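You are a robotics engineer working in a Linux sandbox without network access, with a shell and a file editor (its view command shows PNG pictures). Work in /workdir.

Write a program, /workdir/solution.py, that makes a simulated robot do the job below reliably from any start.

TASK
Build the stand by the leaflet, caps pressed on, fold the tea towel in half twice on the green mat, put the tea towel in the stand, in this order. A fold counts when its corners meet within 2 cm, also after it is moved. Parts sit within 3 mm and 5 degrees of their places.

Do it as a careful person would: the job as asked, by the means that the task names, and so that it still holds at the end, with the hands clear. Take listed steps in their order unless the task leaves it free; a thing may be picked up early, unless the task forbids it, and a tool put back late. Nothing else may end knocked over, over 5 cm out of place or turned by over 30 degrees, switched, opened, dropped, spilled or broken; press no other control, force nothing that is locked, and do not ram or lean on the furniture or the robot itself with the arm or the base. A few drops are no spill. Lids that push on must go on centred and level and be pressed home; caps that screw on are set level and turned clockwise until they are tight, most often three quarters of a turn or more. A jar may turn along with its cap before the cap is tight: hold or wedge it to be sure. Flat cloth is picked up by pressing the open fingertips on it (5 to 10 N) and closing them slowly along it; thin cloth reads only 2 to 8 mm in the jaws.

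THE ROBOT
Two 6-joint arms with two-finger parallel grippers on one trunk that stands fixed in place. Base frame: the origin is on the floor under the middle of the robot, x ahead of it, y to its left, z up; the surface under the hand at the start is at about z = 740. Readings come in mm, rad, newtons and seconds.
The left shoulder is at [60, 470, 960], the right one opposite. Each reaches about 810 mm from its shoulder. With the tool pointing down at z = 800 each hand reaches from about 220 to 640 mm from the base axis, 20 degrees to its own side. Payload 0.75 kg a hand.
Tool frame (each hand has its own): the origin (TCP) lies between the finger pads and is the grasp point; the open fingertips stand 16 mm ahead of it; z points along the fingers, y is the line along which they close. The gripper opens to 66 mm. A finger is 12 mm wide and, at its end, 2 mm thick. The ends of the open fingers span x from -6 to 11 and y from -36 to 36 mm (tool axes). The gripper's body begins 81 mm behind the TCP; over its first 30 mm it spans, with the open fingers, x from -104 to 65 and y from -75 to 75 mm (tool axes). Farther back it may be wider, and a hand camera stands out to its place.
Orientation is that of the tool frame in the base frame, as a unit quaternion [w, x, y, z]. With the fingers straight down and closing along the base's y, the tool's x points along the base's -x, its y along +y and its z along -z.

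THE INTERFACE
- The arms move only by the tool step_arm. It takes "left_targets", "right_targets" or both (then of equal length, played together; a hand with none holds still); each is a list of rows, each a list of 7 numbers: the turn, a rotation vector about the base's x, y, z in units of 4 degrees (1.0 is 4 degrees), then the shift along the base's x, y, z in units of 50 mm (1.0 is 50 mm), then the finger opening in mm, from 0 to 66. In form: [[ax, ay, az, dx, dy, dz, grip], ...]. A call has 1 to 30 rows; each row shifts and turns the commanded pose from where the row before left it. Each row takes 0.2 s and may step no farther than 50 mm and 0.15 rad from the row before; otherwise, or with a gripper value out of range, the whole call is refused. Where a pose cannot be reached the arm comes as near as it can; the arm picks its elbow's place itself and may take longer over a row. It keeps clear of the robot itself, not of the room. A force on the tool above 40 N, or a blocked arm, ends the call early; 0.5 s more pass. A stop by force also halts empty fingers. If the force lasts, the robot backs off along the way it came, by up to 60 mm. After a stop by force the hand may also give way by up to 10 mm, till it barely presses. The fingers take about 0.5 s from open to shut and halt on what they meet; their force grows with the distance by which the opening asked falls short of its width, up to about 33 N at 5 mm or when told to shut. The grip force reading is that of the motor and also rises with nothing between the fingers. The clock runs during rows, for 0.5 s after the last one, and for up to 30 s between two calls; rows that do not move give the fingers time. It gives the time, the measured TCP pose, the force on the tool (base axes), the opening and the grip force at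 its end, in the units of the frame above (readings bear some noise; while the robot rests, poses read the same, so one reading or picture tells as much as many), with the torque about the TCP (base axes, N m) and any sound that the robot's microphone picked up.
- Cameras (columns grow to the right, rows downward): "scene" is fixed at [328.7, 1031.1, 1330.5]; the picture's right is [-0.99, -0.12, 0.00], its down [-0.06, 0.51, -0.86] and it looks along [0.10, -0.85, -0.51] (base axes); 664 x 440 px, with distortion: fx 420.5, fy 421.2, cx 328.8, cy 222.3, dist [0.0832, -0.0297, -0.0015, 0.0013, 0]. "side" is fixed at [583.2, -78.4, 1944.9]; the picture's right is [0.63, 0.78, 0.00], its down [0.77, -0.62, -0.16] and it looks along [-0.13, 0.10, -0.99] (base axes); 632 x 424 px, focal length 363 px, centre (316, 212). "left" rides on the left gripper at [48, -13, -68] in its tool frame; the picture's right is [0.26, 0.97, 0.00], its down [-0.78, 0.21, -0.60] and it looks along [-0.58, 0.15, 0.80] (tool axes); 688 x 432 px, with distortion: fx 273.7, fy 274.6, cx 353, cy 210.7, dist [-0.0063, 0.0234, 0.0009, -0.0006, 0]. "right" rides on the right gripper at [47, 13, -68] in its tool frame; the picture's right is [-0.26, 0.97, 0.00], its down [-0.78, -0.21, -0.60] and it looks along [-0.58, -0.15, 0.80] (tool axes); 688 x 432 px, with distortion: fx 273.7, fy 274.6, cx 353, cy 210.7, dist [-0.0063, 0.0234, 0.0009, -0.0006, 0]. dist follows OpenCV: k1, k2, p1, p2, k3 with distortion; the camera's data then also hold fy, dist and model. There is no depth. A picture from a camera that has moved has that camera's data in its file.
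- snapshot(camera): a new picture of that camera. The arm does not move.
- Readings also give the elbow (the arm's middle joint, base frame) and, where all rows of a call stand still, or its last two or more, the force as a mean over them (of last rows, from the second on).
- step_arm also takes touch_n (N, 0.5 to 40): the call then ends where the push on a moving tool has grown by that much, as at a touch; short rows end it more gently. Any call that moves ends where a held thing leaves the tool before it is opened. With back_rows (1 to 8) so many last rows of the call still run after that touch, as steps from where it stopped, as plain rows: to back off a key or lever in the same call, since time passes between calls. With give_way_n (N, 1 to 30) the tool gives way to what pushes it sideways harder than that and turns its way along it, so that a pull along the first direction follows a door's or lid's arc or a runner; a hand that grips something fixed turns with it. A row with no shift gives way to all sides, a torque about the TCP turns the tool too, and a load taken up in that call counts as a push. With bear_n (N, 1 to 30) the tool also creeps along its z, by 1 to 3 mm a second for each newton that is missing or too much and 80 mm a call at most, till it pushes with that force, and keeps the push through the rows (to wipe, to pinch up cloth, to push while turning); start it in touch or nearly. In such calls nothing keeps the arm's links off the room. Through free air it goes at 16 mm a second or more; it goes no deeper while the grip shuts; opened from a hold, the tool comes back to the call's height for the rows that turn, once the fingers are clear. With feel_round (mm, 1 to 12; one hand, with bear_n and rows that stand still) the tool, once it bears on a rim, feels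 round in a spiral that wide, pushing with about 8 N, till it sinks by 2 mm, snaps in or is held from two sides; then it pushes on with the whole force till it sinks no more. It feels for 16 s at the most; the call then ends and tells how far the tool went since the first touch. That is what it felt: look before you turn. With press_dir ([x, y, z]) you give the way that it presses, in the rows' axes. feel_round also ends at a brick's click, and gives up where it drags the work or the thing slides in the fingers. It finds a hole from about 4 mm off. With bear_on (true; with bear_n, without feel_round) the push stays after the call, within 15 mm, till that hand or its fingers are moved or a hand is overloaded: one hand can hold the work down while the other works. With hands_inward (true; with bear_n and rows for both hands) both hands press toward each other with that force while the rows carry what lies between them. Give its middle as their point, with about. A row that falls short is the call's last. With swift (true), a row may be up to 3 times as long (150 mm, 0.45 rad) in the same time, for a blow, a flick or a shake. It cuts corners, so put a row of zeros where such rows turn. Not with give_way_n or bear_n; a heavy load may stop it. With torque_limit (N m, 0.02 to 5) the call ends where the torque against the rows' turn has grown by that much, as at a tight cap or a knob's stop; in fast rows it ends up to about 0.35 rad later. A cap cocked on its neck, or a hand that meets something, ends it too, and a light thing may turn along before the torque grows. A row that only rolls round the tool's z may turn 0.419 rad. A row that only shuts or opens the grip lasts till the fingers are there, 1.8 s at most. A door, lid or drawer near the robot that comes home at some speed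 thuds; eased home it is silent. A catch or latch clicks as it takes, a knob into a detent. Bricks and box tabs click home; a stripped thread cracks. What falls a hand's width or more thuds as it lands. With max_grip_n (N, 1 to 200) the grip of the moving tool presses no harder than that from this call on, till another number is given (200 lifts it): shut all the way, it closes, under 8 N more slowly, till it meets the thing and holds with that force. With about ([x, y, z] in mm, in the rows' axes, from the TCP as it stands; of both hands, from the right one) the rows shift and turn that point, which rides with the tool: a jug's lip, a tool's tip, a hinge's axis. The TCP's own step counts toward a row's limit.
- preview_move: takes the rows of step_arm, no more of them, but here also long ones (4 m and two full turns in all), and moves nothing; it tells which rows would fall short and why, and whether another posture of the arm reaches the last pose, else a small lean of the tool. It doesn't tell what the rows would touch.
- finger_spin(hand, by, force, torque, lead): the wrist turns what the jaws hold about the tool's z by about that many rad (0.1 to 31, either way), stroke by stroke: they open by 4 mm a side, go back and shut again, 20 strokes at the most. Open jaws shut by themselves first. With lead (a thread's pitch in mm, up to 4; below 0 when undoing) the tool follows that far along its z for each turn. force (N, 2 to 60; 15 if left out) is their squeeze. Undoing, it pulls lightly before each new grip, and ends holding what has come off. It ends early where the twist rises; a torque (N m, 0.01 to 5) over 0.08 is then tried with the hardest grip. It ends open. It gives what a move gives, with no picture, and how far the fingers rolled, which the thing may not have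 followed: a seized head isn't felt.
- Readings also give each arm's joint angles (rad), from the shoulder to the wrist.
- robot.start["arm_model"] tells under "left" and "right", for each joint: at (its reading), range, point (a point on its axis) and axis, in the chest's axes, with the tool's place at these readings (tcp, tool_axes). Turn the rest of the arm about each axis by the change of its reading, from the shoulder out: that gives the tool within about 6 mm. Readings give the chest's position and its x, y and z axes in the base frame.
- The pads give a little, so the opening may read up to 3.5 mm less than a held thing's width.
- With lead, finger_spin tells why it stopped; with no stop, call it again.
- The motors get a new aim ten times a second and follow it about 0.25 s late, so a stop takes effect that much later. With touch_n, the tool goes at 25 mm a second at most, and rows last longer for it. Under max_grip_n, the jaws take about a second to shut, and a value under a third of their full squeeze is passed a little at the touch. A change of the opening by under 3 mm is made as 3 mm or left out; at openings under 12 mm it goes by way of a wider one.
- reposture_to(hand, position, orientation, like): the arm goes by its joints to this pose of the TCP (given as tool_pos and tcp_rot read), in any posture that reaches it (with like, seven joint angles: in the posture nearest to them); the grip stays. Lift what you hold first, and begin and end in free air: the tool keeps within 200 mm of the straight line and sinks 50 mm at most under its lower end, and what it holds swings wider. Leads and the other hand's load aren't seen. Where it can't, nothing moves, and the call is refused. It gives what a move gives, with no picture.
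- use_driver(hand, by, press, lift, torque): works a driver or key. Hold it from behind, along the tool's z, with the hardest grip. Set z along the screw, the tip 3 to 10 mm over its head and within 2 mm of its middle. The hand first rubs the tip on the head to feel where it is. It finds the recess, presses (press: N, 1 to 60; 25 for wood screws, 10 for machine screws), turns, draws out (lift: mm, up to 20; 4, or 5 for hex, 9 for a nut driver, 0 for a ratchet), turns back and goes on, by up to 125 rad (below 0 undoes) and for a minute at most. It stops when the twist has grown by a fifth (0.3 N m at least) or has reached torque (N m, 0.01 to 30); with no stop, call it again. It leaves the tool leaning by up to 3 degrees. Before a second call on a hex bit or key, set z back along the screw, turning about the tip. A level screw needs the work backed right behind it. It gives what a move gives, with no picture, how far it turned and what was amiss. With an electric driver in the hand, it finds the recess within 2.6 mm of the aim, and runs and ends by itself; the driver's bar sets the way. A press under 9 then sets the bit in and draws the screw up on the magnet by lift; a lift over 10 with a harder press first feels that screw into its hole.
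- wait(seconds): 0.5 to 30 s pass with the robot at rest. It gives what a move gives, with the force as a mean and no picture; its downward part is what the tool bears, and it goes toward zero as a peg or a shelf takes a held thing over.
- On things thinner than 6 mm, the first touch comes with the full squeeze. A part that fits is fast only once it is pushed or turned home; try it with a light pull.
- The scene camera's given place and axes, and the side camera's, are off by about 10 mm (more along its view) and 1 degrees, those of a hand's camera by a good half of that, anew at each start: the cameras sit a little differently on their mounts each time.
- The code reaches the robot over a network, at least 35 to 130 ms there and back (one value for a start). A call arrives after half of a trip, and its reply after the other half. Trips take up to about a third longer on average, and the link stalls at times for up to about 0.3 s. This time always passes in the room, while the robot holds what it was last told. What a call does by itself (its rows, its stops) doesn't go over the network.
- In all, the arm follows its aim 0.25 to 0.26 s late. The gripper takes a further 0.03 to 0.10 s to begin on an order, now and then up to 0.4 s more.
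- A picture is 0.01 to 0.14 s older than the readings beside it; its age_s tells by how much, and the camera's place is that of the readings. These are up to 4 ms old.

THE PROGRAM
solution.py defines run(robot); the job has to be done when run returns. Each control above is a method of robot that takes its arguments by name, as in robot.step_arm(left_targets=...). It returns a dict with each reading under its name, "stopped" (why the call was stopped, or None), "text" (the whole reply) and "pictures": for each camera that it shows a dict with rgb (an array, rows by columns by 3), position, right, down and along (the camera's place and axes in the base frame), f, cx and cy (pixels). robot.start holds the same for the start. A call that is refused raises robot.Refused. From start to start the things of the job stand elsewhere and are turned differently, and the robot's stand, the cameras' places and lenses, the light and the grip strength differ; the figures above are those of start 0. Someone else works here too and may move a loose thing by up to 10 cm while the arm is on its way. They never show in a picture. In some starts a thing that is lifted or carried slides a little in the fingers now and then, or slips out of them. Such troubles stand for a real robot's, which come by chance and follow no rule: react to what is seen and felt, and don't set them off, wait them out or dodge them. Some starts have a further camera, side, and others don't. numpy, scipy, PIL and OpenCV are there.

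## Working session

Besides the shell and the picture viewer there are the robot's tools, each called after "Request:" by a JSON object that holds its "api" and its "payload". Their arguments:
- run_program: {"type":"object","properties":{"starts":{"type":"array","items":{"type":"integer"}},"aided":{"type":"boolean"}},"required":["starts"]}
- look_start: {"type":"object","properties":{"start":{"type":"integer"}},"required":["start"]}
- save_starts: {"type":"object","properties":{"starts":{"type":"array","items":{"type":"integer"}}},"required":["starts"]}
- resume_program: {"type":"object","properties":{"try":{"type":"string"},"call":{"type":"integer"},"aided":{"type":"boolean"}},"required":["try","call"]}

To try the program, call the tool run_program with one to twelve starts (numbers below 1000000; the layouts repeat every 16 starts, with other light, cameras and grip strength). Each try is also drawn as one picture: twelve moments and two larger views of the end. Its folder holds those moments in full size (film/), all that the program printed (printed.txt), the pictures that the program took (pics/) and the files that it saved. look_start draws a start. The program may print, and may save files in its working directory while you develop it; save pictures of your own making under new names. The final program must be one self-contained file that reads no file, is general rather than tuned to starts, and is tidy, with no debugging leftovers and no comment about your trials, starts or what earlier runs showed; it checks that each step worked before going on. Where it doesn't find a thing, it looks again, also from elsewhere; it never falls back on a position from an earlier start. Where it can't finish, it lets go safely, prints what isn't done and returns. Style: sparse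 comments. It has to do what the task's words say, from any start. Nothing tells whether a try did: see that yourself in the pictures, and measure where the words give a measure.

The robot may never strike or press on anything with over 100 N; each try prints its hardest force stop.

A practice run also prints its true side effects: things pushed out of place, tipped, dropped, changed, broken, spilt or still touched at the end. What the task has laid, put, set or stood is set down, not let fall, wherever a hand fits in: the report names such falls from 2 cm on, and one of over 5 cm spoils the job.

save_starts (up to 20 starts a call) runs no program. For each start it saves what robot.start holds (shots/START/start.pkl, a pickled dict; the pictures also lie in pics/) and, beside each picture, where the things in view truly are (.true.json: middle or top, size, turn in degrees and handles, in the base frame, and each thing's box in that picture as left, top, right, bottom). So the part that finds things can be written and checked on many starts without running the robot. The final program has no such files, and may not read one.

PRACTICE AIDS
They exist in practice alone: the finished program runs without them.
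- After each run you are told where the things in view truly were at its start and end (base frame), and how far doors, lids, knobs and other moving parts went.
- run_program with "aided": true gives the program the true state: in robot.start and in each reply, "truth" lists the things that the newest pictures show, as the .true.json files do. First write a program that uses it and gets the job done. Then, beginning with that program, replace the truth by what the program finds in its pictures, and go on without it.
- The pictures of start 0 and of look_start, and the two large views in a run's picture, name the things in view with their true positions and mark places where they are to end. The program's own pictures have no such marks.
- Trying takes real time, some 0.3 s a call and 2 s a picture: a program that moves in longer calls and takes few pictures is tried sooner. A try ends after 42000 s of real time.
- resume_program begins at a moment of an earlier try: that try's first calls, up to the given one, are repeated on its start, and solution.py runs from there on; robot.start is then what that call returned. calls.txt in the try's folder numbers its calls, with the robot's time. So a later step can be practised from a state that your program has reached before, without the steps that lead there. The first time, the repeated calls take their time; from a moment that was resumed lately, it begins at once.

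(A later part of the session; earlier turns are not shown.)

```bash
cd /workdir/dev && ls ../runs/119_start18/film/ ../shots/2/pics; grep -l leaflet ../shots/*/pics/*.true.json | head -3; python3 - <<'E'
from lib import *
seen=set()
for e in records('119_start18','shot'):
    for t in e[-1] or []:
        if 'leaflet' in t['name']:
            k=str(t.get('centre'))
            if k not in seen: seen.add(k); print(e[1],e[2],{a:b for a,b in t.items() if a!='box'})
ims=[cv2.imread(f)[...,::-1] for f in sorted(glob.glob('/workdir/runs/119_start18/film/*'))]
print([i.shape for i in ims])
grid([ims[0],ims[-1],ims[-2],ims[-3]],cols=2,scale=0.8)
E
```

```text
../runs/119_start18/film/:
00_0s.png
01_19s.png
02_39s.png
03_64s.png
04_90s.png
05_108s.png
06_133s.png
07_153s.png
08_181s.png
09_217s.png
10_255s.png
11_281s.png

../shots/2/pics:
000_left.json
000_left.png
000_left.true.json
000_right.json
000_right.png
000_right.true.json
000_scene.json
000_scene.png
000_scene.true.json
000_side.json
000_side.png
000_side.true.json
8 cal {'name': 'stand leaflet', 'centre': [774.0, -78.0, 873.0], 'size': [420.0, 193.0, 265.0], 'yaw': -95.0, 'tilt': 0, 'foot_top_z': [740.0, 1005.0]}
145 towel {'name': 'stand leaflet', 'centre': [726.0, -75.0, 873.0], 'size': [420.0, 193.0, 265.0], 'yaw': -103.0, 'tilt': 0, 'foot_top_z': [740.0, 1005.0]}
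[(400, 640, 3), (400, 640, 3), (400, 640, 3), (400, 640, 3), (400, 640, 3), (400, 640, 3), (400, 640, 3), (400, 640, 3), (400, 640, 3), (400, 640, 3), (400, 640, 3), (400, 640, 3)]
```

View /workdir/view/a.png

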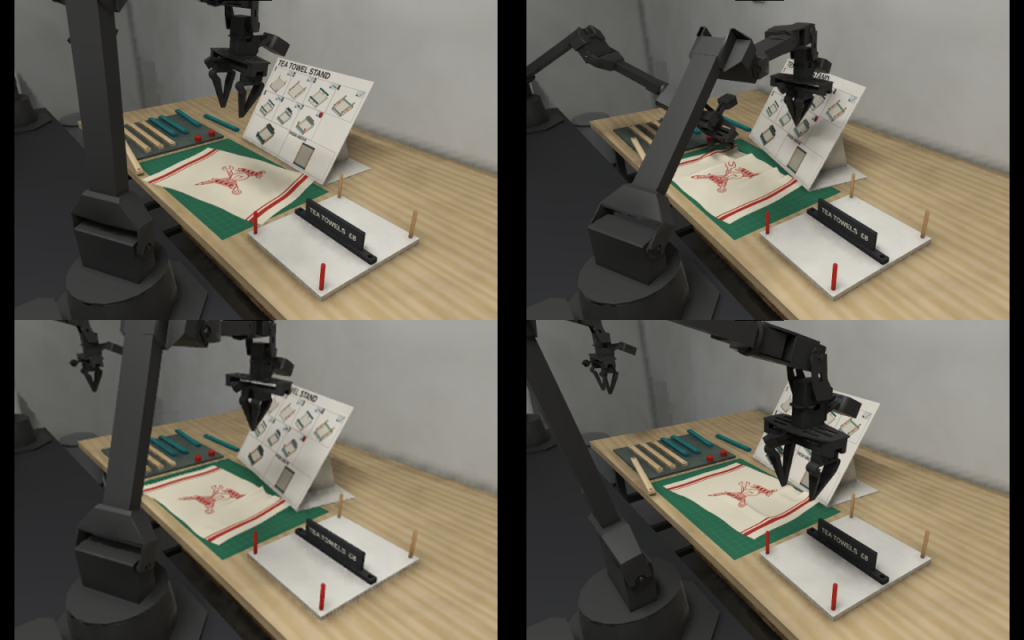

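```bash
cd /workdir/dev; cat > t69.py <<'E'
from lib import *
name=sys.argv[1]
for r in sys.argv[2:]:
  for d in sorted(glob.glob(f'/workdir/runs/{r}*')):
    seen=[]
    try: E=records(d,'shot')
    except Exception: continue
    for e in E:
        for t in e[-1] or []:
            if t['name']==name:
                k=(t.get('centre'),t.get('yaw'))
                if not seen or k!=seen[-1][1]: seen.append((e[1],k))
    print(d[-14:],seen)
E
python3 t69.py "stand leaflet" 084_start2 095_start18 095_start34 095_start50 105_start114 105_start130 105_start98; grep -n "def prepare" -A32 ../src/g_build.py
```

```text
uns/084_start2 [(8, ([774.0, -78.0, 873.0], -95.0)), (83, ([743.0, -75.0, 873.0], -100.0))]
ns/095_start18 [(8, ([774.0, -78.0, 873.0], -95.0)), (74, ([740.0, -77.0, 873.0], -101.0)), (143, ([741.0, -77.0, 873.0], -101.0))]
ns/095_start34 [(8, ([774.0, -78.0, 873.0], -95.0)), (83, ([741.0, -76.0, 873.0], -101.0))]
ns/095_start50 [(8, ([774.0, -77.0, 873.0], -95.0)), (83, ([742.0, -75.0, 873.0], -101.0))]
s/105_start114 [(29, ([774.0, -77.0, 873.0], -95.0)), (83, ([740.0, -76.0, 873.0], -101.0))]
s/105_start130 [(8, ([774.0, -78.0, 873.0], -95.0)), (83, ([739.0, -76.0, 873.0], -101.0))]
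ns/105_start98 [(8, ([774.0, -78.0, 873.0], -95.0)), (74, ([733.0, -75.0, 873.0], -102.0))]
34:    def prepare(self):
35-        shots = []
36-        for arm in self.arms:
37-            self.resync(arm, tool_pose(arm.shoulder + [260, 0, 40], 0))
38-        for arm in self.arms:
39-            for pose in calibration_poses(arm, MIDDLE):
40-                self.move(arm, pose)
41-                shots.append(self.shoot(arm, 'cal'))
42-            self.rest(arm)
43-        if calibrate(self.arms, shots, MIDDLE) > 1:
44-            raise Trouble('the hand cameras could not be calibrated')
45-        self.mat = find_mat(shots)
46-        self.swap = np.array([self.mat[0, 3] - 154, 0.3 * self.mat[1, 3], TABLE])
47-
48-    def survey(self, arm, views):
49-        return [self.look(arm, np.array([x, y, TRAY]), 0, 370, 10, tilt, 'survey') for x, y, tilt in views]
50-
51-    def survey_parts(self):
52-        """Finds the loose slats and caps; after a trouble they may lie anywhere."""
53-        shots, region = self.survey(self.left, LEFT_VIEWS), BOTH_SIDES if self.troubled else LEFT_SIDE
54-        for arm, views in zip(self.arms, ((), RIGHT_VIEWS)) if self.troubled else ():
55-            shots += self.survey(arm, [(x, arm.side * 130, 8) for x in (600, 450, 300)] + list(views))
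56-            self.rest(arm)
57-        fitted = [apply(spot, points) for bar, spot in self.built for points in bar.shape.corners]
58-        shots = [shot.without(fitted + [seat + points for seat in CAP_SEATS for points in CAP], self.stand) for shot in shots]
59-        self.slats, self.caps = find_slats(shots, *region), find_caps(shots, *region)
60-        say('SLATS', *['%s(%d,%d,%d)%.2f' % (bar.name[0], *pose[:3, 3], merit) for bar, pose, merit in self.slats], np.array(self.caps).ravel())  #dev
61-
62-    def nearer_arm(self, spot):
63-        return self.left if spot[1] > -20 else self.right
64-
65-    def survey_stand(self):
66-        shots = self.survey(self.right, RIGHT_VIEWS)
```

```bash
cd /workdir/dev && cat > t70.py <<'E'
from lib import *
import os
best={}
for d in sorted(glob.glob('/workdir/runs/1[01]*_start*'))+sorted(glob.glob('/workdir/runs/07[69]*_start*')):
    n=int(d.split('start')[1].split('_')[0])
    try: L=open(d+'/log.txt').read()
    except: continue
    if 'cal pairs' in L and '\nTOWEL' in L: best.setdefault(n%16,[]).append((d,n))
ims=[];lab=[]
for k in sorted(best):
  for d,n in best[k][-2:]:
    S=[s for s in shots(d,'towel',tint=False)][:6]
    m=[t for t in truth_things(n) if 'mat' in t['name']][0]
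    mat=frame(at_height(np.array(m.get('centre',m.get('top'))),CLOTH))
    v=ClothView(S,mat); towel,share=v.whole(TOWEL); out=[]
    for side in (1,-1):
        c=apply(towel,[TOWEL[0],side*TOWEL[1],0])
        ways=np.array([toward(side*t) for t in rad(np.arange(-45,136,5))])@towel[:3,:3].T
        ch=Chart(c[:2]-50,c[:2]+50,1.0); col=ch.colours(S,CLOTH)
        cl=lookup(col,ch.cells(c+20*ways),cv2.INTER_NEAREST)
        b=np.isin(cl,(DARK,PALE)); out.append((round(float(b.mean()),2),round(float((cl==0).mean()),2),(ways[b].mean(0)[:2] if b.any() else '')))
        im=cv2.resize(PAL[col],None,fx=1.2,fy=1.2,interpolation=cv2.INTER_NEAREST); dots(im,1.2*ch.cells(c+20*ways),(255,0,255),0.5); ims.append(im); lab.append(f'{n} {side}')
    print(k,d[-13:],*out)
grid(ims,cols=10,labels=lab)
E
python3 t70.py
```

```text
0 s/119_start16 (0.0, 0.0, '') (0.08, 0.0, array([ 0.21, -0.75]))
1 s/119_start17 (1.0, 0.0, array([0.32, 0.53])) (0.49, 0.0, array([ 0.85, -0.07]))
2 s/105_start98 (0.0, 0.0, '') (1.0, 0.0, array([ 0.54, -0.3 ]))
2 s/119_start18 (0.0, 0.0, '') (1.0, 0.0, array([ 0.54, -0.3 ]))
3 ns/111_start3 (0.0, 0.0, '') (0.0, 0.0, '')
3 ns/112_start3 (0.0, 0.0, '') (0.0, 0.0, '')
4 ns/116_start4 (0.0, 0.0, '') (0.0, 0.0, '')
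4 s/119_start20 (0.03, 0.0, array([ 0.86, -0.52])) (0.0, 0.0, '')
5 ns/112_start5 (0.08, 0.0, array([0.38, 0.33])) (0.0, 0.0, '')
5 ns/116_start5 (0.11, 0.0, array([0.54, 0.02])) (0.0, 0.0, '')
6 s/076_start22 (0.0, 0.0, '') (0.86, 0.0, array([ 0.27, -0.65]))
6 s/079_start22 (0.0, 0.0, '') (0.86, 0.0, array([ 0.27, -0.65]))
7 ns/116_start7 (0.05, 0.0, array([0.37, 0.93])) (1.0, 0.0, array([ 0.32, -0.53]))
7 s/119_start23 (0.05, 0.0, array([0.37, 0.93])) (1.0, 0.0, array([ 0.32, -0.53]))
8 ns/111_start8 (0.0, 0.0, '') (0.03, 0.0, array([ 0.1 , -0.99]))
8 s/119_start24 (0.0, 0.0, '') (0.03, 0.0, array([ 0.19, -0.98]))
9 s/076_start25 (0.08, 0.0, array([-0.21,  0.98])) (0.59, 0.0, array([ 0.85, -0.08]))
9 s/079_start25 (0.08, 0.0, array([-0.29,  0.95])) (0.62, 0.0, array([ 0.83, -0.12]))
10 s/119_start26 (0.0, 0.0, '') (0.0, 0.0, '')
11 s/076_start27 (0.0, 0.0, '') (0.0, 0.0, '')
11 s/079_start27 (0.0, 0.0, '') (0.0, 0.0, '')
12 s/076_start28 (0.3, 0.0, array([ 0.74, -0.62])) (0.0, 0.0, '')
12 s/079_start28 (0.3, 0.0, array([ 0.74, -0.62])) (0.0, 0.0, '')
13 s/116_start29 (0.0, 0.0, '') (0.0, 0.0, '')
13 s/119_start29 (0.0, 0.0, '') (0.05, 0.0, array([-0.04, -1.  ]))
15 s/112_start15 (0.03, 0.0, array([0.22, 0.97])) (0.0, 0.0, '')
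15 s/119_start31 (0.0, 0.0, '') (0.0, 0.0, '')
```

View /workdir/view/a.png

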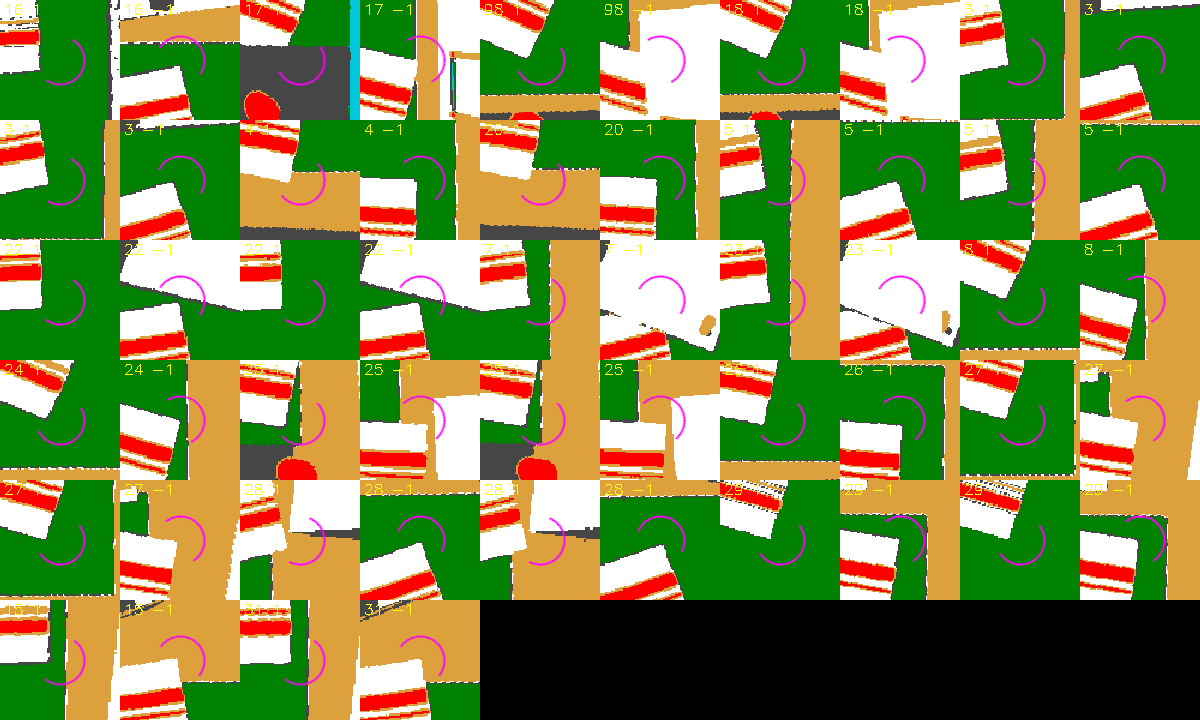

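```bash
cd /workdir && python3 - <<'E'
exec(open('dev/ed.py').read())
sub('src/e_find.py',("    def shortfall(self, corner):",'''    def covered(self, corner, side):
        """For what length each edge of a corner, first the one that x points out of, borders on neither mat nor table."""
        chart, along = Chart(corner[:2, 3] - 100, corner[:2, 3] + 100, 1.0), np.arange(-80.0, 12)
        edges = [[[12, side * y, 0] for y in along], [[x, side * 12, 0] for x in along]]
        colours = lookup(chart.colours(self.shots, CLOTH), chart.cells(apply(corner, edges)), cv2.INTER_NEAREST)
        return np.isin(colours, (DARK, PALE)).sum(1)

    def shortfall(self, corner):'''))
sub('dev/t70.py',("out.append((round(float(b.mean()),2),round(float((cl==0).mean()),2),(ways[b].mean(0)[:2] if b.any() else '')))","out.append(v.covered(frame(c,towel[:3,:3]),side))"))
between('src/h_towel.py',"    def look_over_mat","    def lane",'''    def look_over_mat(self):
        shots = []
        for arm in self.arms:
            spots = [np.array([x, self.mat[1, 3] + arm.side * 160, CLOTH]) for x in (310, 460, 600)]
            shots += [self.look(arm, spot, 0, 340, 12, 8, 'towel') for spot in spots]
            self.rest(arm)
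        return self.cloth(shots)

''')
between('src/h_towel.py',"    def square_towel","    def pinch_corner",'''    def square_towel(self, ahead):
        """Slides the open towel until it lies square, so far ahead of the mat's middle; returns its pose."""
        slides = 0
        for _ in range(5):
            view = self.look_over_mat()
            towel, share = view.whole(TOWEL)
            home = frame([self.mat[0, 3] + ahead, self.lane(), CLOTH])
            say('TOWEL', towel[:3, 3], float(deg(bearing(towel[:, 0]))), float(share), 'home', home[:3, 3]); peek(self, 'towel')  #dev
            if share < 0.4:
                raise Trouble('the towel does not lie open')
            if any(self.free_corner(view, towel, side) for side in (1, -1)):
                continue
            spots = {arm: np.array([np.clip((home - towel)[0, 3], -60, 45), arm.side * 145, 0]) for arm in self.arms}
            if slides == 2 or max(norm(apply(home, spot) - apply(towel, spot)) for spot in spots.values()) < 16:
                return towel
            overlap = 135 - apply(inverse(self.stand) @ towel, [[x, -TOWEL[1], 0] for x in (-TOWEL[0], TOWEL[0])])[:, 1].min()
            self.slide([towel, shifted(towel, max(overlap, 0) * self.stand[:3, 1]), home], spots)
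            slides += 1
        raise Trouble('the towel is caught')

    def free_corner(self, view, towel, side):
        """Tugs the towel out if that far corner is wedged under something, briskly so that the thing stays behind."""
        beyond, beside = view.covered(towel @ frame([TOWEL[0], side * TOWEL[1], 0]), side)
        say('   covered', side, beyond, beside)  #dev
        if min(beyond, beside) < 21:
            return False
        way, x = ([-P['tug'], 0, 0], -60) if beyond > beside else ([0, -side * P['tug'], 0], 70)
        spots = {arm: np.array([x, arm.side * 160, 0]) for arm in self.arms}
        self.slide([towel, towel, towel @ frame(way)], spots, P['tug_force'], P['tug_speed'])
        return True

''')
sub('src/h_towel.py',("def slide(self, stops, spots):","def slide(self, stops, spots, force=4.0, speed=50.0):"),
("""        self.move_together(poses(2, P['taut'], start, *[blend(between, end, share) for share in np.linspace(0, 1, 5)]),
                           speed=50, push=dict.fromkeys(spots, -P['slide'] * UP))
""","""        push = dict.fromkeys(spots, -force * UP)
        self.move_together(poses(2, P['taut'], start), speed=50, push=push)
        self.move_together(poses(2, P['taut'], *[blend(between, end, share) for share in np.linspace(0, 1, 5 if speed else 3)]), speed, push=push)
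"""),("outside=6, slide=4,","outside=6, tug=60, tug_force=9, tug_speed=0,"))
E
cat > dev/e56.py <<'E'
VARIANTS = {2:dict(tug=70,tug_force=6), 3:dict(tug=50,tug_force=12), 4:dict(tug=80,tug_force=9)}
def run(robot):
    try:
        P.update(VARIANTS.get(start_number() // 16, {}))
        job = Job(robot)
        job.prepare(); job.make_room(); peek(job, 'room')
    except Exception:
        say(traceback.format_exc())
E
cd dev && python3 t70.py | tr '\n' ';'; cd .. && python3 dev/build.py dev/devtools.py dev/e56.py
```

```text
0 s/119_start16 [0 0] [0 2];1 s/119_start17 [27 92] [8 2];2 s/105_start98 [0 0] [82 37];2 s/119_start18 [0 0] [84 36];3 ns/111_start3 [0 0] [0 0];3 ns/112_start3 [0 0] [0 0];4 ns/116_start4 [2 0] [0 0];4 s/119_start20 [1 0] [0 0];5 ns/112_start5 [7 3] [0 0];5 ns/116_start5 [8 2] [0 0];6 s/076_start22 [0 0] [14 36];6 s/079_start22 [0 0] [15 36];7 ns/116_start7 [10  2] [51 74];7 s/119_start23 [9 1] [47 70];8 ns/111_start8 [0 0] [11  4];8 s/119_start24 [0 0] [7 4];9 s/076_start25 [0 1] [26  2];9 s/079_start25 [0 1] [45  6];10 s/119_start26 [0 0] [0 0];11 s/076_start27 [0 0] [0 2];11 s/079_start27 [0 0] [0 1];12 s/076_start28 [50  2] [0 0];12 s/079_start28 [48  2] [0 0];13 s/116_start29 [0 0] [0 8];13 s/119_start29 [0 0] [ 0 10];15 s/112_start15 [15  1] [2 0];15 s/119_start31 [15  2] [2 0];
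```

```bash
cd /workdir && sed -i 's/if min(beyond, beside) < 21:/if min(beyond, beside) < 18:/' src/h_towel.py && python3 dev/build.py dev/devtools.py dev/e56.py
```

```text
(no output)
```

Request:
{"api": "run_program", "payload": {"starts": [17,33,2,18,34,50,66], "aided": true}}

```text
start 17: the program ran to its end; ended at 238 s after 143 calls; force stops 0; side effects: none; picture: runs/120_start17/film.png
truly, at the start (base frame, mm): stand middle [416.0, -447.0, 779.0], turned -88.0 degrees; long slat middle [296.0, 313.0, 755.0], turned -88.0 degrees; long slat middle [339.0, 314.0, 755.0], turned -88.0 degrees; long slat middle [381.0, 316.0, 755.0], turned -88.0 degrees; long slat middle [424.0, 317.0, 755.0], turned -88.0 degrees; short slat middle [466.0, 358.0, 755.0], turned -88.0 degrees; short slat middle [746.0, 321.0, 745.0], turned 77.0 degrees; short slat middle [554.0, 219.0, 755.0], turned -89.0 degrees; short slat middle [638.0, 433.0, 745.0], turned -80.0 degrees; price board middle [416.0, -447.0, 778.0], turned -88.0 degrees; dowel cap middle [470.0, 206.0, 759.0], turned -132.0 degrees; dowel cap middle [596.0, 245.0, 759.0], turned -10.0 degrees; tea towel middle [420.0, -58.0, 741.0], its own corners [[224.0, 101.0, 741.0], [339.0, -283.0, 741.0], [607.0, -213.0, 741.0], [492.0, 171.0, 740.0]], 100% lying open; green mat top [435.0, -70.0, 740.0], turned -90.0 degrees; stand top [416.0, -447.0, 752.0], turned -88.0 degrees; slat board middle [446.0, 317.0, 745.0], turned -88.0 degrees
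truly, at the end (base frame, mm): stand middle [416.0, -447.0, 779.0], turned -88.0 degrees; long slat middle [295.0, 313.0, 754.0], turned -89.0 degrees; long slat middle [338.0, 314.0, 754.0], turned -89.0 degrees; long slat middle [381.0, 315.0, 754.0], turned -89.0 degrees; long slat middle [423.0, 316.0, 754.0], turned -89.0 degrees; short slat middle [465.0, 357.0, 754.0], turned -89.0 degrees; short slat middle [746.0, 321.0, 745.0], turned 77.0 degrees; short slat middle [553.0, 218.0, 754.0], turned -89.0 degrees; short slat middle [638.0, 433.0, 745.0], turned -80.0 degrees; price board middle [416.0, -447.0, 778.0], turned -88.0 degrees; dowel cap middle [468.0, 205.0, 758.0], turned -133.0 degrees; dowel cap middle [595.0, 244.0, 758.0], turned -11.0 degrees; tea towel middle [452.0, -60.0, 741.0], its own corners [[300.0, 134.0, 741.0], [324.0, -263.0, 741.0], [597.0, -243.0, 741.0], [573.0, 141.0, 741.0]], 100% lying open; green mat top [435.0, -70.0, 740.0], turned -90.0 degrees; stand top [416.0, -447.0, 752.0], turned -88.0 degrees; slat board middle [445.0, 316.0, 744.0], turned -89.0 degrees

start 33: the program ran to its end; ended at 239 s after 143 calls; force stops 0; side effects: none; picture: runs/120_start33/film.png
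truly, at the start (base frame, mm): stand middle [416.0, -447.0, 779.0], turned -88.0 degrees; long slat middle [296.0, 313.0, 755.0], turned -88.0 degrees; long slat middle [339.0, 315.0, 755.0], turned -88.0 degrees; long slat middle [381.0, 316.0, 755.0], turned -88.0 degrees; long slat middle [424.0, 317.0, 755.0], turned -88.0 degrees; short slat middle [466.0, 358.0, 755.0], turned -88.0 degrees; short slat middle [746.0, 321.0, 745.0], turned 77.0 degrees; short slat middle [554.0, 219.0, 755.0], turned -89.0 degrees; short slat middle [638.0, 433.0, 745.0], turned -80.0 degrees; price board middle [416.0, -447.0, 778.0], turned -88.0 degrees; dowel cap middle [470.0, 206.0, 759.0], turned -132.0 degrees; dowel cap middle [596.0, 246.0, 759.0], turned -10.0 degrees; tea towel middle [420.0, -58.0, 741.0], its own corners [[224.0, 102.0, 741.0], [339.0, -283.0, 741.0], [607.0, -213.0, 741.0], [492.0, 171.0, 740.0]], 100% lying open; green mat top [435.0, -70.0, 740.0], turned -90.0 degrees; stand top [416.0, -447.0, 752.0], turned -88.0 degrees; slat board middle [446.0, 317.0, 745.0], turned -88.0 degrees
truly, at the end (base frame, mm): stand middle [416.0, -447.0, 779.0], turned -88.0 degrees; long slat middle [296.0, 313.0, 754.0], turned -89.0 degrees; long slat middle [338.0, 314.0, 754.0], turned -89.0 degrees; long slat middle [381.0, 316.0, 754.0], turned -89.0 degrees; long slat middle [424.0, 317.0, 754.0], turned -89.0 degrees; short slat middle [466.0, 358.0, 754.0], turned -89.0 degrees; short slat middle [746.0, 321.0, 745.0], turned 77.0 degrees; short slat middle [554.0, 219.0, 754.0], turned -89.0 degrees; short slat middle [638.0, 433.0, 745.0], turned -80.0 degrees; price board middle [416.0, -447.0, 778.0], turned -88.0 degrees; dowel cap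 middle [469.0, 206.0, 758.0], turned -132.0 degrees; dowel cap middle [595.0, 245.0, 758.0], turned -11.0 degrees; tea towel middle [456.0, -55.0, 741.0], its own corners [[303.0, 141.0, 741.0], [327.0, -256.0, 741.0], [600.0, -241.0, 741.0], [577.0, 145.0, 741.0]], 100% lying open; green mat top [435.0, -70.0, 740.0], turned -90.0 degrees; stand top [416.0, -447.0, 752.0], turned -88.0 degrees; slat board middle [445.0, 317.0, 744.0], turned -89.0 degrees

start 2: the program ran to its end; ended at 297 s after 168 calls; force stops 0; side effects: none; picture: runs/120_start2/film.png
truly, at the start (base frame, mm): stand middle [503.0, -452.0, 779.0], turned -92.0 degrees; long slat middle [317.0, 219.0, 754.0], turned 80.0 degrees; long slat middle [376.0, 346.0, 754.0], turned -91.0 degrees; long slat middle [419.0, 346.0, 754.0], turned -91.0 degrees; long slat middle [462.0, 345.0, 754.0], turned -91.0 degrees; short slat middle [505.0, 384.0, 754.0], turned -91.0 degrees; short slat middle [548.0, 384.0, 754.0], turned -91.0 degrees; short slat middle [628.0, 419.0, 754.0], turned -96.0 degrees; short slat middle [716.0, 313.0, 745.0], turned 92.0 degrees; price board middle [503.0, -452.0, 778.0], turned -92.0 degrees; dowel cap middle [547.0, 194.0, 758.0], turned 164.0 degrees; dowel cap middle [609.0, 207.0, 758.0], turned 115.0 degrees; tea towel middle [490.0, -91.0, 741.0], its own corners [[287.0, 60.0, 741.0], [418.0, -320.0, 741.0], [683.0, -240.0, 745.0], [553.0, 140.0, 741.0]], 100% lying open; green mat top [485.0, -70.0, 740.0], turned -90.0 degrees; stand top [503.0, -452.0, 752.0], turned -92.0 degrees; slat board middle [483.0, 345.0, 744.0], turned -91.0 degrees
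truly, at the end (base frame, mm): stand middle [503.0, -452.0, 779.0], turned -92.0 degrees; long slat middle [317.0, 219.0, 754.0], turned 80.0 degrees; long slat middle [376.0, 346.0, 754.0], turned -91.0 degrees; long slat middle [419.0, 346.0, 754.0], turned -91.0 degrees; long slat middle [462.0, 345.0, 754.0], turned -91.0 degrees; short slat middle [505.0, 384.0, 754.0], turned -91.0 degrees; short slat middle [548.0, 384.0, 754.0], turned -91.0 degrees; short slat middle [628.0, 419.0, 754.0], turned -96.0 degrees; short slat middle [716.0, 313.0, 745.0], turned 92.0 degrees; price board middle [503.0, -452.0, 778.0], turned -92.0 degrees; dowel cap middle [547.0, 194.0, 758.0], turned 164.0 degrees; dowel cap middle [609.0, 207.0, 758.0], turned 115.0 degrees; tea towel middle [495.0, -60.0, 742.0], its own corners [[352.0, 139.0, 741.0], [368.0, -259.0, 741.0], [581.0, -254.0, 744.0], [627.0, 138.0, 741.0]], 95% lying open; green mat top [485.0, -70.0, 740.0], turned -90.0 degrees; stand top [503.0, -452.0, 752.0], turned -92.0 degrees; slat board middle [483.0, 345.0, 744.0], turned -91.0 degrees

start 18: the program ran to its end; ended at 294 s after 167 calls; force stops 1, the hardest at 44 N; side effects: tea towel is still touched; picture: runs/120_start18/film.png
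truly, at the start (base frame, mm): stand middle [503.0, -452.0, 779.0], turned -92.0 degrees; long slat middle [317.0, 219.0, 754.0], turned 80.0 degrees; long slat middle [376.0, 346.0, 754.0], turned -91.0 degrees; long slat middle [419.0, 346.0, 754.0], turned -91.0 degrees; long slat middle [462.0, 345.0, 754.0], turned -91.0 degrees; short slat middle [505.0, 384.0, 754.0], turned -91.0 degrees; short slat middle [548.0, 384.0, 754.0], turned -91.0 degrees; short slat middle [628.0, 419.0, 754.0], turned -96.0 degrees; short slat middle [716.0, 313.0, 745.0], turned 92.0 degrees; price board middle [503.0, -452.0, 778.0], turned -92.0 degrees; dowel cap middle [547.0, 194.0, 758.0], turned 164.0 degrees; dowel cap middle [609.0, 207.0, 758.0], turned 115.0 degrees; tea towel middle [490.0, -91.0, 741.0], its own corners [[287.0, 60.0, 741.0], [418.0, -320.0, 741.0], [683.0, -240.0, 745.0], [553.0, 140.0, 741.0]], 100% lying open; green mat top [485.0, -70.0, 740.0], turned -90.0 degrees; stand top [503.0, -452.0, 752.0], turned -92.0 degrees; slat board middle [483.0, 345.0, 744.0], turned -91.0 degrees
truly, at the end (base frame, mm): stand middle [503.0, -452.0, 779.0], turned -92.0 degrees; long slat middle [317.0, 219.0, 754.0], turned 80.0 degrees; long slat middle [376.0, 346.0, 754.0], turned -91.0 degrees; long slat middle [419.0, 346.0, 754.0], turned -91.0 degrees; long slat middle [462.0, 345.0, 754.0], turned -91.0 degrees; short slat middle [505.0, 384.0, 754.0], turned -91.0 degrees; short slat middle [548.0, 384.0, 754.0], turned -91.0 degrees; short slat middle [628.0, 419.0, 754.0], turned -96.0 degrees; short slat middle [716.0, 313.0, 745.0], turned 92.0 degrees; price board middle [503.0, -452.0, 778.0], turned -92.0 degrees; dowel cap middle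 [547.0, 194.0, 758.0], turned 164.0 degrees; dowel cap middle [609.0, 207.0, 758.0], turned 115.0 degrees; tea towel middle [522.0, -39.0, 743.0], its own corners [[361.0, 139.0, 741.0], [428.0, -250.0, 741.0], [601.0, -223.0, 742.0], [623.0, 173.0, 741.0]], 85% lying open; green mat top [485.0, -70.0, 740.0], turned -90.0 degrees; stand top [503.0, -452.0, 752.0], turned -92.0 degrees; stand leaflet middle [753.0, -91.0, 873.0], turned -100.0 degrees

start 34: the program ran to its end; ended at 288 s after 168 calls; force stops 0; side effects: none; picture: runs/120_start34/film.png
truly, at the start (base frame, mm): stand middle [503.0, -452.0, 779.0], turned -92.0 degrees; long slat middle [317.0, 219.0, 754.0], turned 80.0 degrees; long slat middle [376.0, 346.0, 754.0], turned -91.0 degrees; long slat middle [419.0, 346.0, 754.0], turned -91.0 degrees; long slat middle [462.0, 345.0, 754.0], turned -91.0 degrees; short slat middle [505.0, 384.0, 754.0], turned -91.0 degrees; short slat middle [548.0, 384.0, 754.0], turned -91.0 degrees; short slat middle [628.0, 419.0, 754.0], turned -96.0 degrees; short slat middle [716.0, 313.0, 745.0], turned 92.0 degrees; price board middle [503.0, -452.0, 778.0], turned -92.0 degrees; dowel cap middle [547.0, 194.0, 758.0], turned 164.0 degrees; dowel cap middle [609.0, 207.0, 758.0], turned 115.0 degrees; tea towel middle [490.0, -91.0, 741.0], its own corners [[287.0, 60.0, 741.0], [418.0, -320.0, 741.0], [683.0, -240.0, 745.0], [553.0, 140.0, 741.0]], 100% lying open; green mat top [485.0, -70.0, 740.0], turned -90.0 degrees; stand top [503.0, -452.0, 752.0], turned -92.0 degrees; slat board middle [483.0, 345.0, 744.0], turned -91.0 degrees
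truly, at the end (base frame, mm): stand middle [503.0, -452.0, 779.0], turned -92.0 degrees; long slat middle [317.0, 219.0, 754.0], turned 80.0 degrees; long slat middle [376.0, 346.0, 754.0], turned -91.0 degrees; long slat middle [419.0, 346.0, 754.0], turned -91.0 degrees; long slat middle [462.0, 345.0, 754.0], turned -91.0 degrees; short slat middle [505.0, 384.0, 754.0], turned -91.0 degrees; short slat middle [548.0, 384.0, 754.0], turned -91.0 degrees; short slat middle [628.0, 419.0, 754.0], turned -96.0 degrees; short slat middle [716.0, 313.0, 745.0], turned 92.0 degrees; price board middle [503.0, -452.0, 778.0], turned -92.0 degrees; dowel cap middle [547.0, 194.0, 758.0], turned 164.0 degrees; dowel cap middle [609.0, 207.0, 758.0], turned 115.0 degrees; tea towel middle [433.0, -59.0, 741.0], its own corners [[286.0, 140.0, 741.0], [302.0, -257.0, 741.0], [571.0, -251.0, 741.0], [562.0, 143.0, 741.0]], 100% lying open; green mat top [485.0, -70.0, 740.0], turned -90.0 degrees; stand top [503.0, -452.0, 752.0], turned -92.0 degrees; slat board middle [483.0, 345.0, 744.0], turned -91.0 degrees

start 50: the program ran to its end; ended at 291 s after 168 calls; force stops 0; side effects: none; picture: runs/120_start50/film.png
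truly, at the start (base frame, mm): stand middle [503.0, -452.0, 779.0], turned -92.0 degrees; long slat middle [317.0, 219.0, 754.0], turned 80.0 degrees; long slat middle [376.0, 346.0, 754.0], turned -91.0 degrees; long slat middle [419.0, 346.0, 754.0], turned -91.0 degrees; long slat middle [461.0, 345.0, 754.0], turned -91.0 degrees; short slat middle [505.0, 384.0, 754.0], turned -91.0 degrees; short slat middle [548.0, 384.0, 754.0], turned -91.0 degrees; short slat middle [628.0, 419.0, 754.0], turned -96.0 degrees; short slat middle [716.0, 313.0, 745.0], turned 92.0 degrees; price board middle [503.0, -452.0, 778.0], turned -92.0 degrees; dowel cap middle [547.0, 194.0, 758.0], turned 164.0 degrees; dowel cap middle [609.0, 207.0, 758.0], turned 115.0 degrees; tea towel middle [490.0, -91.0, 741.0], its own corners [[287.0, 60.0, 741.0], [418.0, -320.0, 741.0], [683.0, -239.0, 745.0], [553.0, 140.0, 741.0]], 100% lying open; green mat top [485.0, -70.0, 740.0], turned -90.0 degrees; stand top [503.0, -452.0, 752.0], turned -92.0 degrees; stand leaflet middle [774.0, -77.0, 873.0], turned -95.0 degrees
truly, at the end (base frame, mm): stand middle [503.0, -452.0, 779.0], turned -92.0 degrees; long slat middle [317.0, 219.0, 754.0], turned 80.0 degrees; long slat middle [376.0, 346.0, 754.0], turned -91.0 degrees; long slat middle [419.0, 346.0, 754.0], turned -91.0 degrees; long slat middle [461.0, 345.0, 754.0], turned -91.0 degrees; short slat middle [505.0, 384.0, 754.0], turned -91.0 degrees; short slat middle [548.0, 384.0, 754.0], turned -91.0 degrees; short slat middle [628.0, 419.0, 754.0], turned -96.0 degrees; short slat middle [716.0, 313.0, 745.0], turned 92.0 degrees; price board middle [503.0, -452.0, 778.0], turned -92.0 degrees; dowel cap middle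 [547.0, 194.0, 758.0], turned 164.0 degrees; dowel cap middle [609.0, 207.0, 758.0], turned 115.0 degrees; tea towel middle [491.0, -60.0, 743.0], its own corners [[343.0, 133.0, 741.0], [371.0, -263.0, 741.0], [602.0, -223.0, 744.0], [607.0, 142.0, 741.0]], 92% lying open; green mat top [485.0, -70.0, 740.0], turned -90.0 degrees; stand top [503.0, -452.0, 752.0], turned -92.0 degrees; slat board middle [483.0, 345.0, 744.0], turned -91.0 degrees

start 66: the program ran to its end; ended at 300 s after 168 calls; force stops 0; side effects: none; picture: runs/120_start66/film.png
truly, at the start (base frame, mm): stand middle [503.0, -452.0, 779.0], turned -92.0 degrees; long slat middle [317.0, 219.0, 754.0], turned 80.0 degrees; long slat middle [376.0, 346.0, 754.0], turned -91.0 degrees; long slat middle [419.0, 346.0, 754.0], turned -91.0 degrees; long slat middle [461.0, 345.0, 754.0], turned -91.0 degrees; short slat middle [505.0, 384.0, 754.0], turned -91.0 degrees; short slat middle [548.0, 384.0, 754.0], turned -91.0 degrees; short slat middle [628.0, 419.0, 754.0], turned -96.0 degrees; short slat middle [716.0, 313.0, 745.0], turned 92.0 degrees; price board middle [503.0, -452.0, 778.0], turned -92.0 degrees; dowel cap middle [547.0, 194.0, 758.0], turned 164.0 degrees; dowel cap middle [609.0, 207.0, 758.0], turned 115.0 degrees; tea towel middle [490.0, -91.0, 741.0], its own corners [[287.0, 60.0, 741.0], [418.0, -320.0, 741.0], [683.0, -239.0, 745.0], [553.0, 140.0, 741.0]], 100% lying open; green mat top [485.0, -70.0, 740.0], turned -90.0 degrees; stand top [503.0, -452.0, 752.0], turned -92.0 degrees
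truly, at the end (base frame, mm): stand middle [503.0, -452.0, 779.0], turned -92.0 degrees; long slat middle [317.0, 219.0, 754.0], turned 80.0 degrees; long slat middle [376.0, 346.0, 754.0], turned -91.0 degrees; long slat middle [419.0, 346.0, 754.0], turned -91.0 degrees; long slat middle [461.0, 345.0, 754.0], turned -91.0 degrees; short slat middle [505.0, 384.0, 754.0], turned -91.0 degrees; short slat middle [548.0, 384.0, 754.0], turned -91.0 degrees; short slat middle [628.0, 420.0, 754.0], turned -96.0 degrees; short slat middle [716.0, 313.0, 745.0], turned 92.0 degrees; price board middle [503.0, -452.0, 778.0], turned -92.0 degrees; dowel cap middle [547.0, 194.0, 758.0], turned 164.0 degrees; dowel cap middle [609.0, 207.0, 758.0], turned 115.0 degrees; tea towel middle [495.0, -51.0, 741.0], its own corners [[354.0, 152.0, 741.0], [367.0, -248.0, 741.0], [611.0, -245.0, 741.0], [623.0, 142.0, 741.0]], 97% lying open; green mat top [485.0, -70.0, 740.0], turned -90.0 degrees; stand top [503.0, -452.0, 752.0], turned -92.0 degrees; slat board middle [483.0, 345.0, 744.0], turned -91.0 degrees
```

```bash
cd /workdir/dev; python3 t69.py "stand leaflet" 120 | cut -c1-330; ./lg.sh "TOWEL|covered -1|PEEK .* towel|slide" 120_start2 120_start34 120_start66 | cut -c1-105
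```

```text
ns/120_start17 [(4, ([720.0, -97.0, 873.0], -90.0))]
ns/120_start18 [(8, ([774.0, -78.0, 873.0], -95.0)), (84, ([744.0, -83.0, 873.0], -101.0)), (100, ([727.0, -86.0, 873.0], -105.0)), (150, ([728.0, -86.0, 873.0], -105.0))]
uns/120_start2 [(8, ([774.0, -78.0, 873.0], -95.0)), (84, ([744.0, -83.0, 873.0], -102.0)), (100, ([728.0, -85.0, 873.0], -105.0))]
ns/120_start33 [(4, ([720.0, -97.0, 873.0], -90.0))]
ns/120_start34 [(8, ([774.0, -78.0, 873.0], -95.0)), (84, ([732.0, -86.0, 873.0], -105.0)), (133, ([731.0, -86.0, 873.0], -105.0))]
ns/120_start50 [(8, ([774.0, -77.0, 873.0], -95.0)), (84, ([748.0, -82.0, 873.0], -100.0)), (100, ([720.0, -87.0, 873.0], -107.0)), (125, ([727.0, -87.0, 873.0], -105.0))]
ns/120_start66 [(8, ([774.0, -77.0, 873.0], -95.0)), (84, ([730.0, -87.0, 873.0], -105.0)), (133, ([743.0, -89.0, 873.0], -103.0))]
== 120_start2
TOWEL [489. -93. 741.] 16.0 0.76 home [506. -57. 741.]
PEEK 61 towel [[287,60,741],[418,-320,741],[683,-240,745],[553,140,741]] gaps [266,80,0] [265,80,4]
   covered -1 88 36
   slide [8.62 8.48 0.07] [3.29 1.79 0.59] 325.04
TOWEL [ 438. -102.  741.] 16.0 0.75 home [506. -57. 741.]
PEEK 86 towel [[249,47,714],[376,-329,741],[633,-227,745],[504,127,741]] gaps [255,80,27] [257,102,4]
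   covered -1 73 39
   slide [10.73  8.87 -0.21] [ 4.72 -1.82  0.28] 328.73
TOWEL [ 390. -114.  741.] 14.0 0.64 home [506. -57. 741.]
PEEK 111 towel [[269,37,656],[319,-342,741],[574,-262,741],[458,113,741]] gaps [189,76,85] [255,80,0]
   covered -1 22 0
   slide [-7.94 -1.54  2.17] [-7.66 -5.8   0.76] 294.26
TOWEL [495. -66. 741.] 2.0 0.71 home [506. -57. 741.]
PEEK 135 towel [[340,133,741],[371,-266,741],[582,-245,741],[614,143,741]] gaps [274,10,0] [211,21,0]
   covered -1 88 58
   slide [6.93 7.16 0.55] [ 5.3  -1.3   0.54] 328.41
TOWEL [441. -66. 741.] 2.0 0.81 home [506. -57. 741.]
PEEK 160 towel [[287,128,741],[318,-268,741],[585,-247,741],[560,144,741]] gaps [273,16,0] [267,21,0]
   covered -1 83 9
   slide [-6.88 -3.56  2.17] [-8.52 -4.58  0.71] 291.02
    raise Trouble('the towel is caught')
<run_path>.Trouble: the towel is caught
== 120_start34
TOWEL [489. -93. 741.] 16.0 0.78 home [506. -57. 741.]
PEEK 61 towel [[287,60,741],[418,-320,741],[683,-240,745],[553,140,741]] gaps [266,80,0] [265,80,4]
   covered -1 84 35
   slide [7.69 7.46 0.83] [ 3.25 -0.17  0.48] 326.18
TOWEL [ 429. -105.  741.] 14.0 0.7 home [506. -57. 741.]
PEEK 86 towel [[254,42,698],[362,-334,741],[613,-224,744],[495,121,741]] gaps [241,79,43] [251,110,3]
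   covered -1 91 16
   slide [-10.22  -6.19   2.84] [-6.03 -8.54  0.62] 292.39
TOWEL [495. -69. 741.] 4.0 0.61 home [506. -57. 741.]
PEEK 111 towel [[336,121,741],[382,-275,741],[612,-227,744],[612,134,741]] gaps [276,13,0] [230,48,3]
   covered -1 86 62
   slide [6.14 7.69 0.96] [ 5.11 -2.25  0.64] 329.84
TOWEL [435. -69. 741.] 4.0 0.76 home [506. -57. 741.]
PEEK 135 towel [[276,119,741],[324,-279,741],[597,-229,744],[550,137,741]] gaps [274,18,0] [273,50,3]
   covered -1 58 14
   slide [-7.81 -2.17  2.64] [-7.9  -4.63  0.65] 292.47
TOWEL [501. -63. 741.] 0.0 0.52 home [506. -57. 741.]
PEEK 160 towel [[353,139,741],[369,-259,741],[597,-229,744],[593,137,741]] gaps [240,-2,0] [228,30,3]
   covered -1 89 54
   slide [4.32 5.61 1.03] [ 3.12 -1.64  0.28] 327.26
    raise Trouble('the towel is caught')
<run_path>.Trouble: the towel is caught
== 120_start66
TOWEL [489. -93. 741.] 16.0 0.77 home [506. -57. 741.]
PEEK 61 towel [[287,60,741],[418,-320,741],[683,-239,745],[553,140,741]] gaps [266,80,0] [265,81,4]
   covered -1 84 36
   slide [6.39 7.47 0.26] [ 5.41 -0.48  0.91] 327.39
TOWEL [ 423. -111.  741.] 14.0 0.64 home [506. -57. 741.]
PEEK 86 towel [[259,35,687],[358,-339,741],[609,-224,745],[484,118,741]] gaps [225,83,54] [251,115,4]
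   covered -1 91 7
   slide [-9.65 -4.95  2.47] [-6.53 -8.84  0.92] 293.91
TOWEL [495. -66. 741.] 6.0 0.68 home [506. -57. 741.]
PEEK 111 towel [[334,123,741],[383,-273,741],[608,-227,744],[609,142,741]] gaps [275,19,0] [225,46,3]
   covered -1 86 89
   slide [ -6.84 -16.13   0.58] [ 11.56 -28.16   1.96] 334.33
TOWEL [480.  -6. 741.] 4.0 0.66 home [506. -57. 741.]
PEEK 135 towel [[325,186,741],[368,-210,741],[620,-193,741],[585,192,750]] gaps [260,6,9] [252,17,0]
   covered -1 78 29
   slide [4.41 6.48 0.88] [ 1.23 -3.52  0.61] 329.77
TOWEL [411. -12. 741.] 2.0 0.81 home [506. -57. 741.]
PEEK 160 towel [[259,182,724],[291,-216,741],[563,-193,741],[529,183,741]] gaps [270,1,17] [272,23,0]
   covered -1 0 0
   slide [-3.94  4.13  2.37] [-9.92 -0.06  0.79] 294.26
    raise Trouble('the towel is caught')
<run_path>.Trouble: the towel is caught
```

```bash
cd /workdir && python3 - <<'E'
exec(open('dev/ed.py').read())
between('src/h_towel.py',"    def free_corner","    def pinch_corner",'''    def free_corner(self, arm, view, towel):
        """Pulls the far corner on the arm's side out from under the tray or the leaflet; returns whether it had to."""
        corner = towel @ frame([TOWEL[0], arm.side * TOWEL[1], 0])
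        beyond, beside = view.covered(corner, arm.side)
        say('   covered', arm.side, beyond, beside)  #dev
        if 18 < beyond < beside:
            spots = {hand: np.array([70, hand.side * 160, 0]) for hand in self.arms}
            self.slide([towel, towel, towel @ frame([0, -arm.side * 55, 0])], spots, 9)
        elif 18 < beside <= beyond:
            self.pry(arm, corner @ frame([-30, -arm.side * 20, 0]))
        return min(beyond, beside) > 18

    def pry(self, arm, spot):
        """Spreads the fingers: one draws the cloth at spot back along its x, the other keeps what is beyond from following."""
        point, out, widths = spot[:3, 3], spot[:3, 0], np.linspace(12, OPEN, 15)
        upright = tip_pose(np.zeros(3), handy(arm, point, bearing(spot[:, 1])))
        pose = leaned(arm, frame(point, spin(-rad(12) * spot[:3, 1])) @ upright, point, 0.2)
        apart, push = pose[:3, 1] * np.sign(pose[:3, 1] @ out), {arm: -P['pry'] * UP}
        poses = [shifted(pose, width / 2 * apart - max(width - 34, 0) * out) for width in widths]
        self.travel(arm, shifted(poses[0], -100 * pose[:3, 2]), raised(poses[0], 14), opening=widths[0])
        self.settle(arm, within=2)
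        self.move(arm, poses[0], speed=30)
        self.move_together({arm: poses[:1] * 2}, speed=0, push=push)
        say('PRY', tips(arm) - apply(arm.goal, TIP * UP), float(deg(np.arccos(-pose[2, 2])))); self.shoot(arm, 'pry')  #dev
        self.move_together({arm: poses[1:]}, speed=0, grips={arm: OPEN}, push=push)
        say('PRY', tips(arm) - apply(arm.goal, TIP * UP)); self.shoot(arm, 'pry')  #dev
        self.move(arm, shifted(arm.pose, -20 * pose[:3, 2]), shifted(poses[-1], -100 * pose[:3, 2]), speed=80)
        self.rest(arm)

''')
sub('src/h_towel.py',("if any(self.free_corner(view, towel, side) for side in (1, -1)):","if not slides and any(self.free_corner(arm, view, towel) for arm in self.arms):"),
("def slide(self, stops, spots, force=4.0, speed=50.0):","def slide(self, stops, spots, force=4.0):"),
("""        push = dict.fromkeys(spots, -force * UP)
        self.move_together(poses(2, P['taut'], start), speed=50, push=push)
        self.move_together(poses(2, P['taut'], *[blend(between, end, share) for share in np.linspace(0, 1, 5 if speed else 3)]), speed, push=push)
""","""        self.move_together(poses(2, P['taut'], start, *[blend(between, end, share) for share in np.linspace(0, 1, 5)]),
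                           speed=50, push=dict.fromkeys(spots, -force * UP))
"""),("tug=60, tug_force=9, tug_speed=0,","pry=6,"),("for _ in range(5):\n            view","for _ in range(6):\n            view"))
sub('dev/e56.py',("{2:dict(tug=70,tug_force=6), 3:dict(tug=50,tug_force=12), 4:dict(tug=80,tug_force=9)}","{}"))
E
python3 dev/build.py dev/devtools.py dev/e56.py
```

```text
(no output)
```

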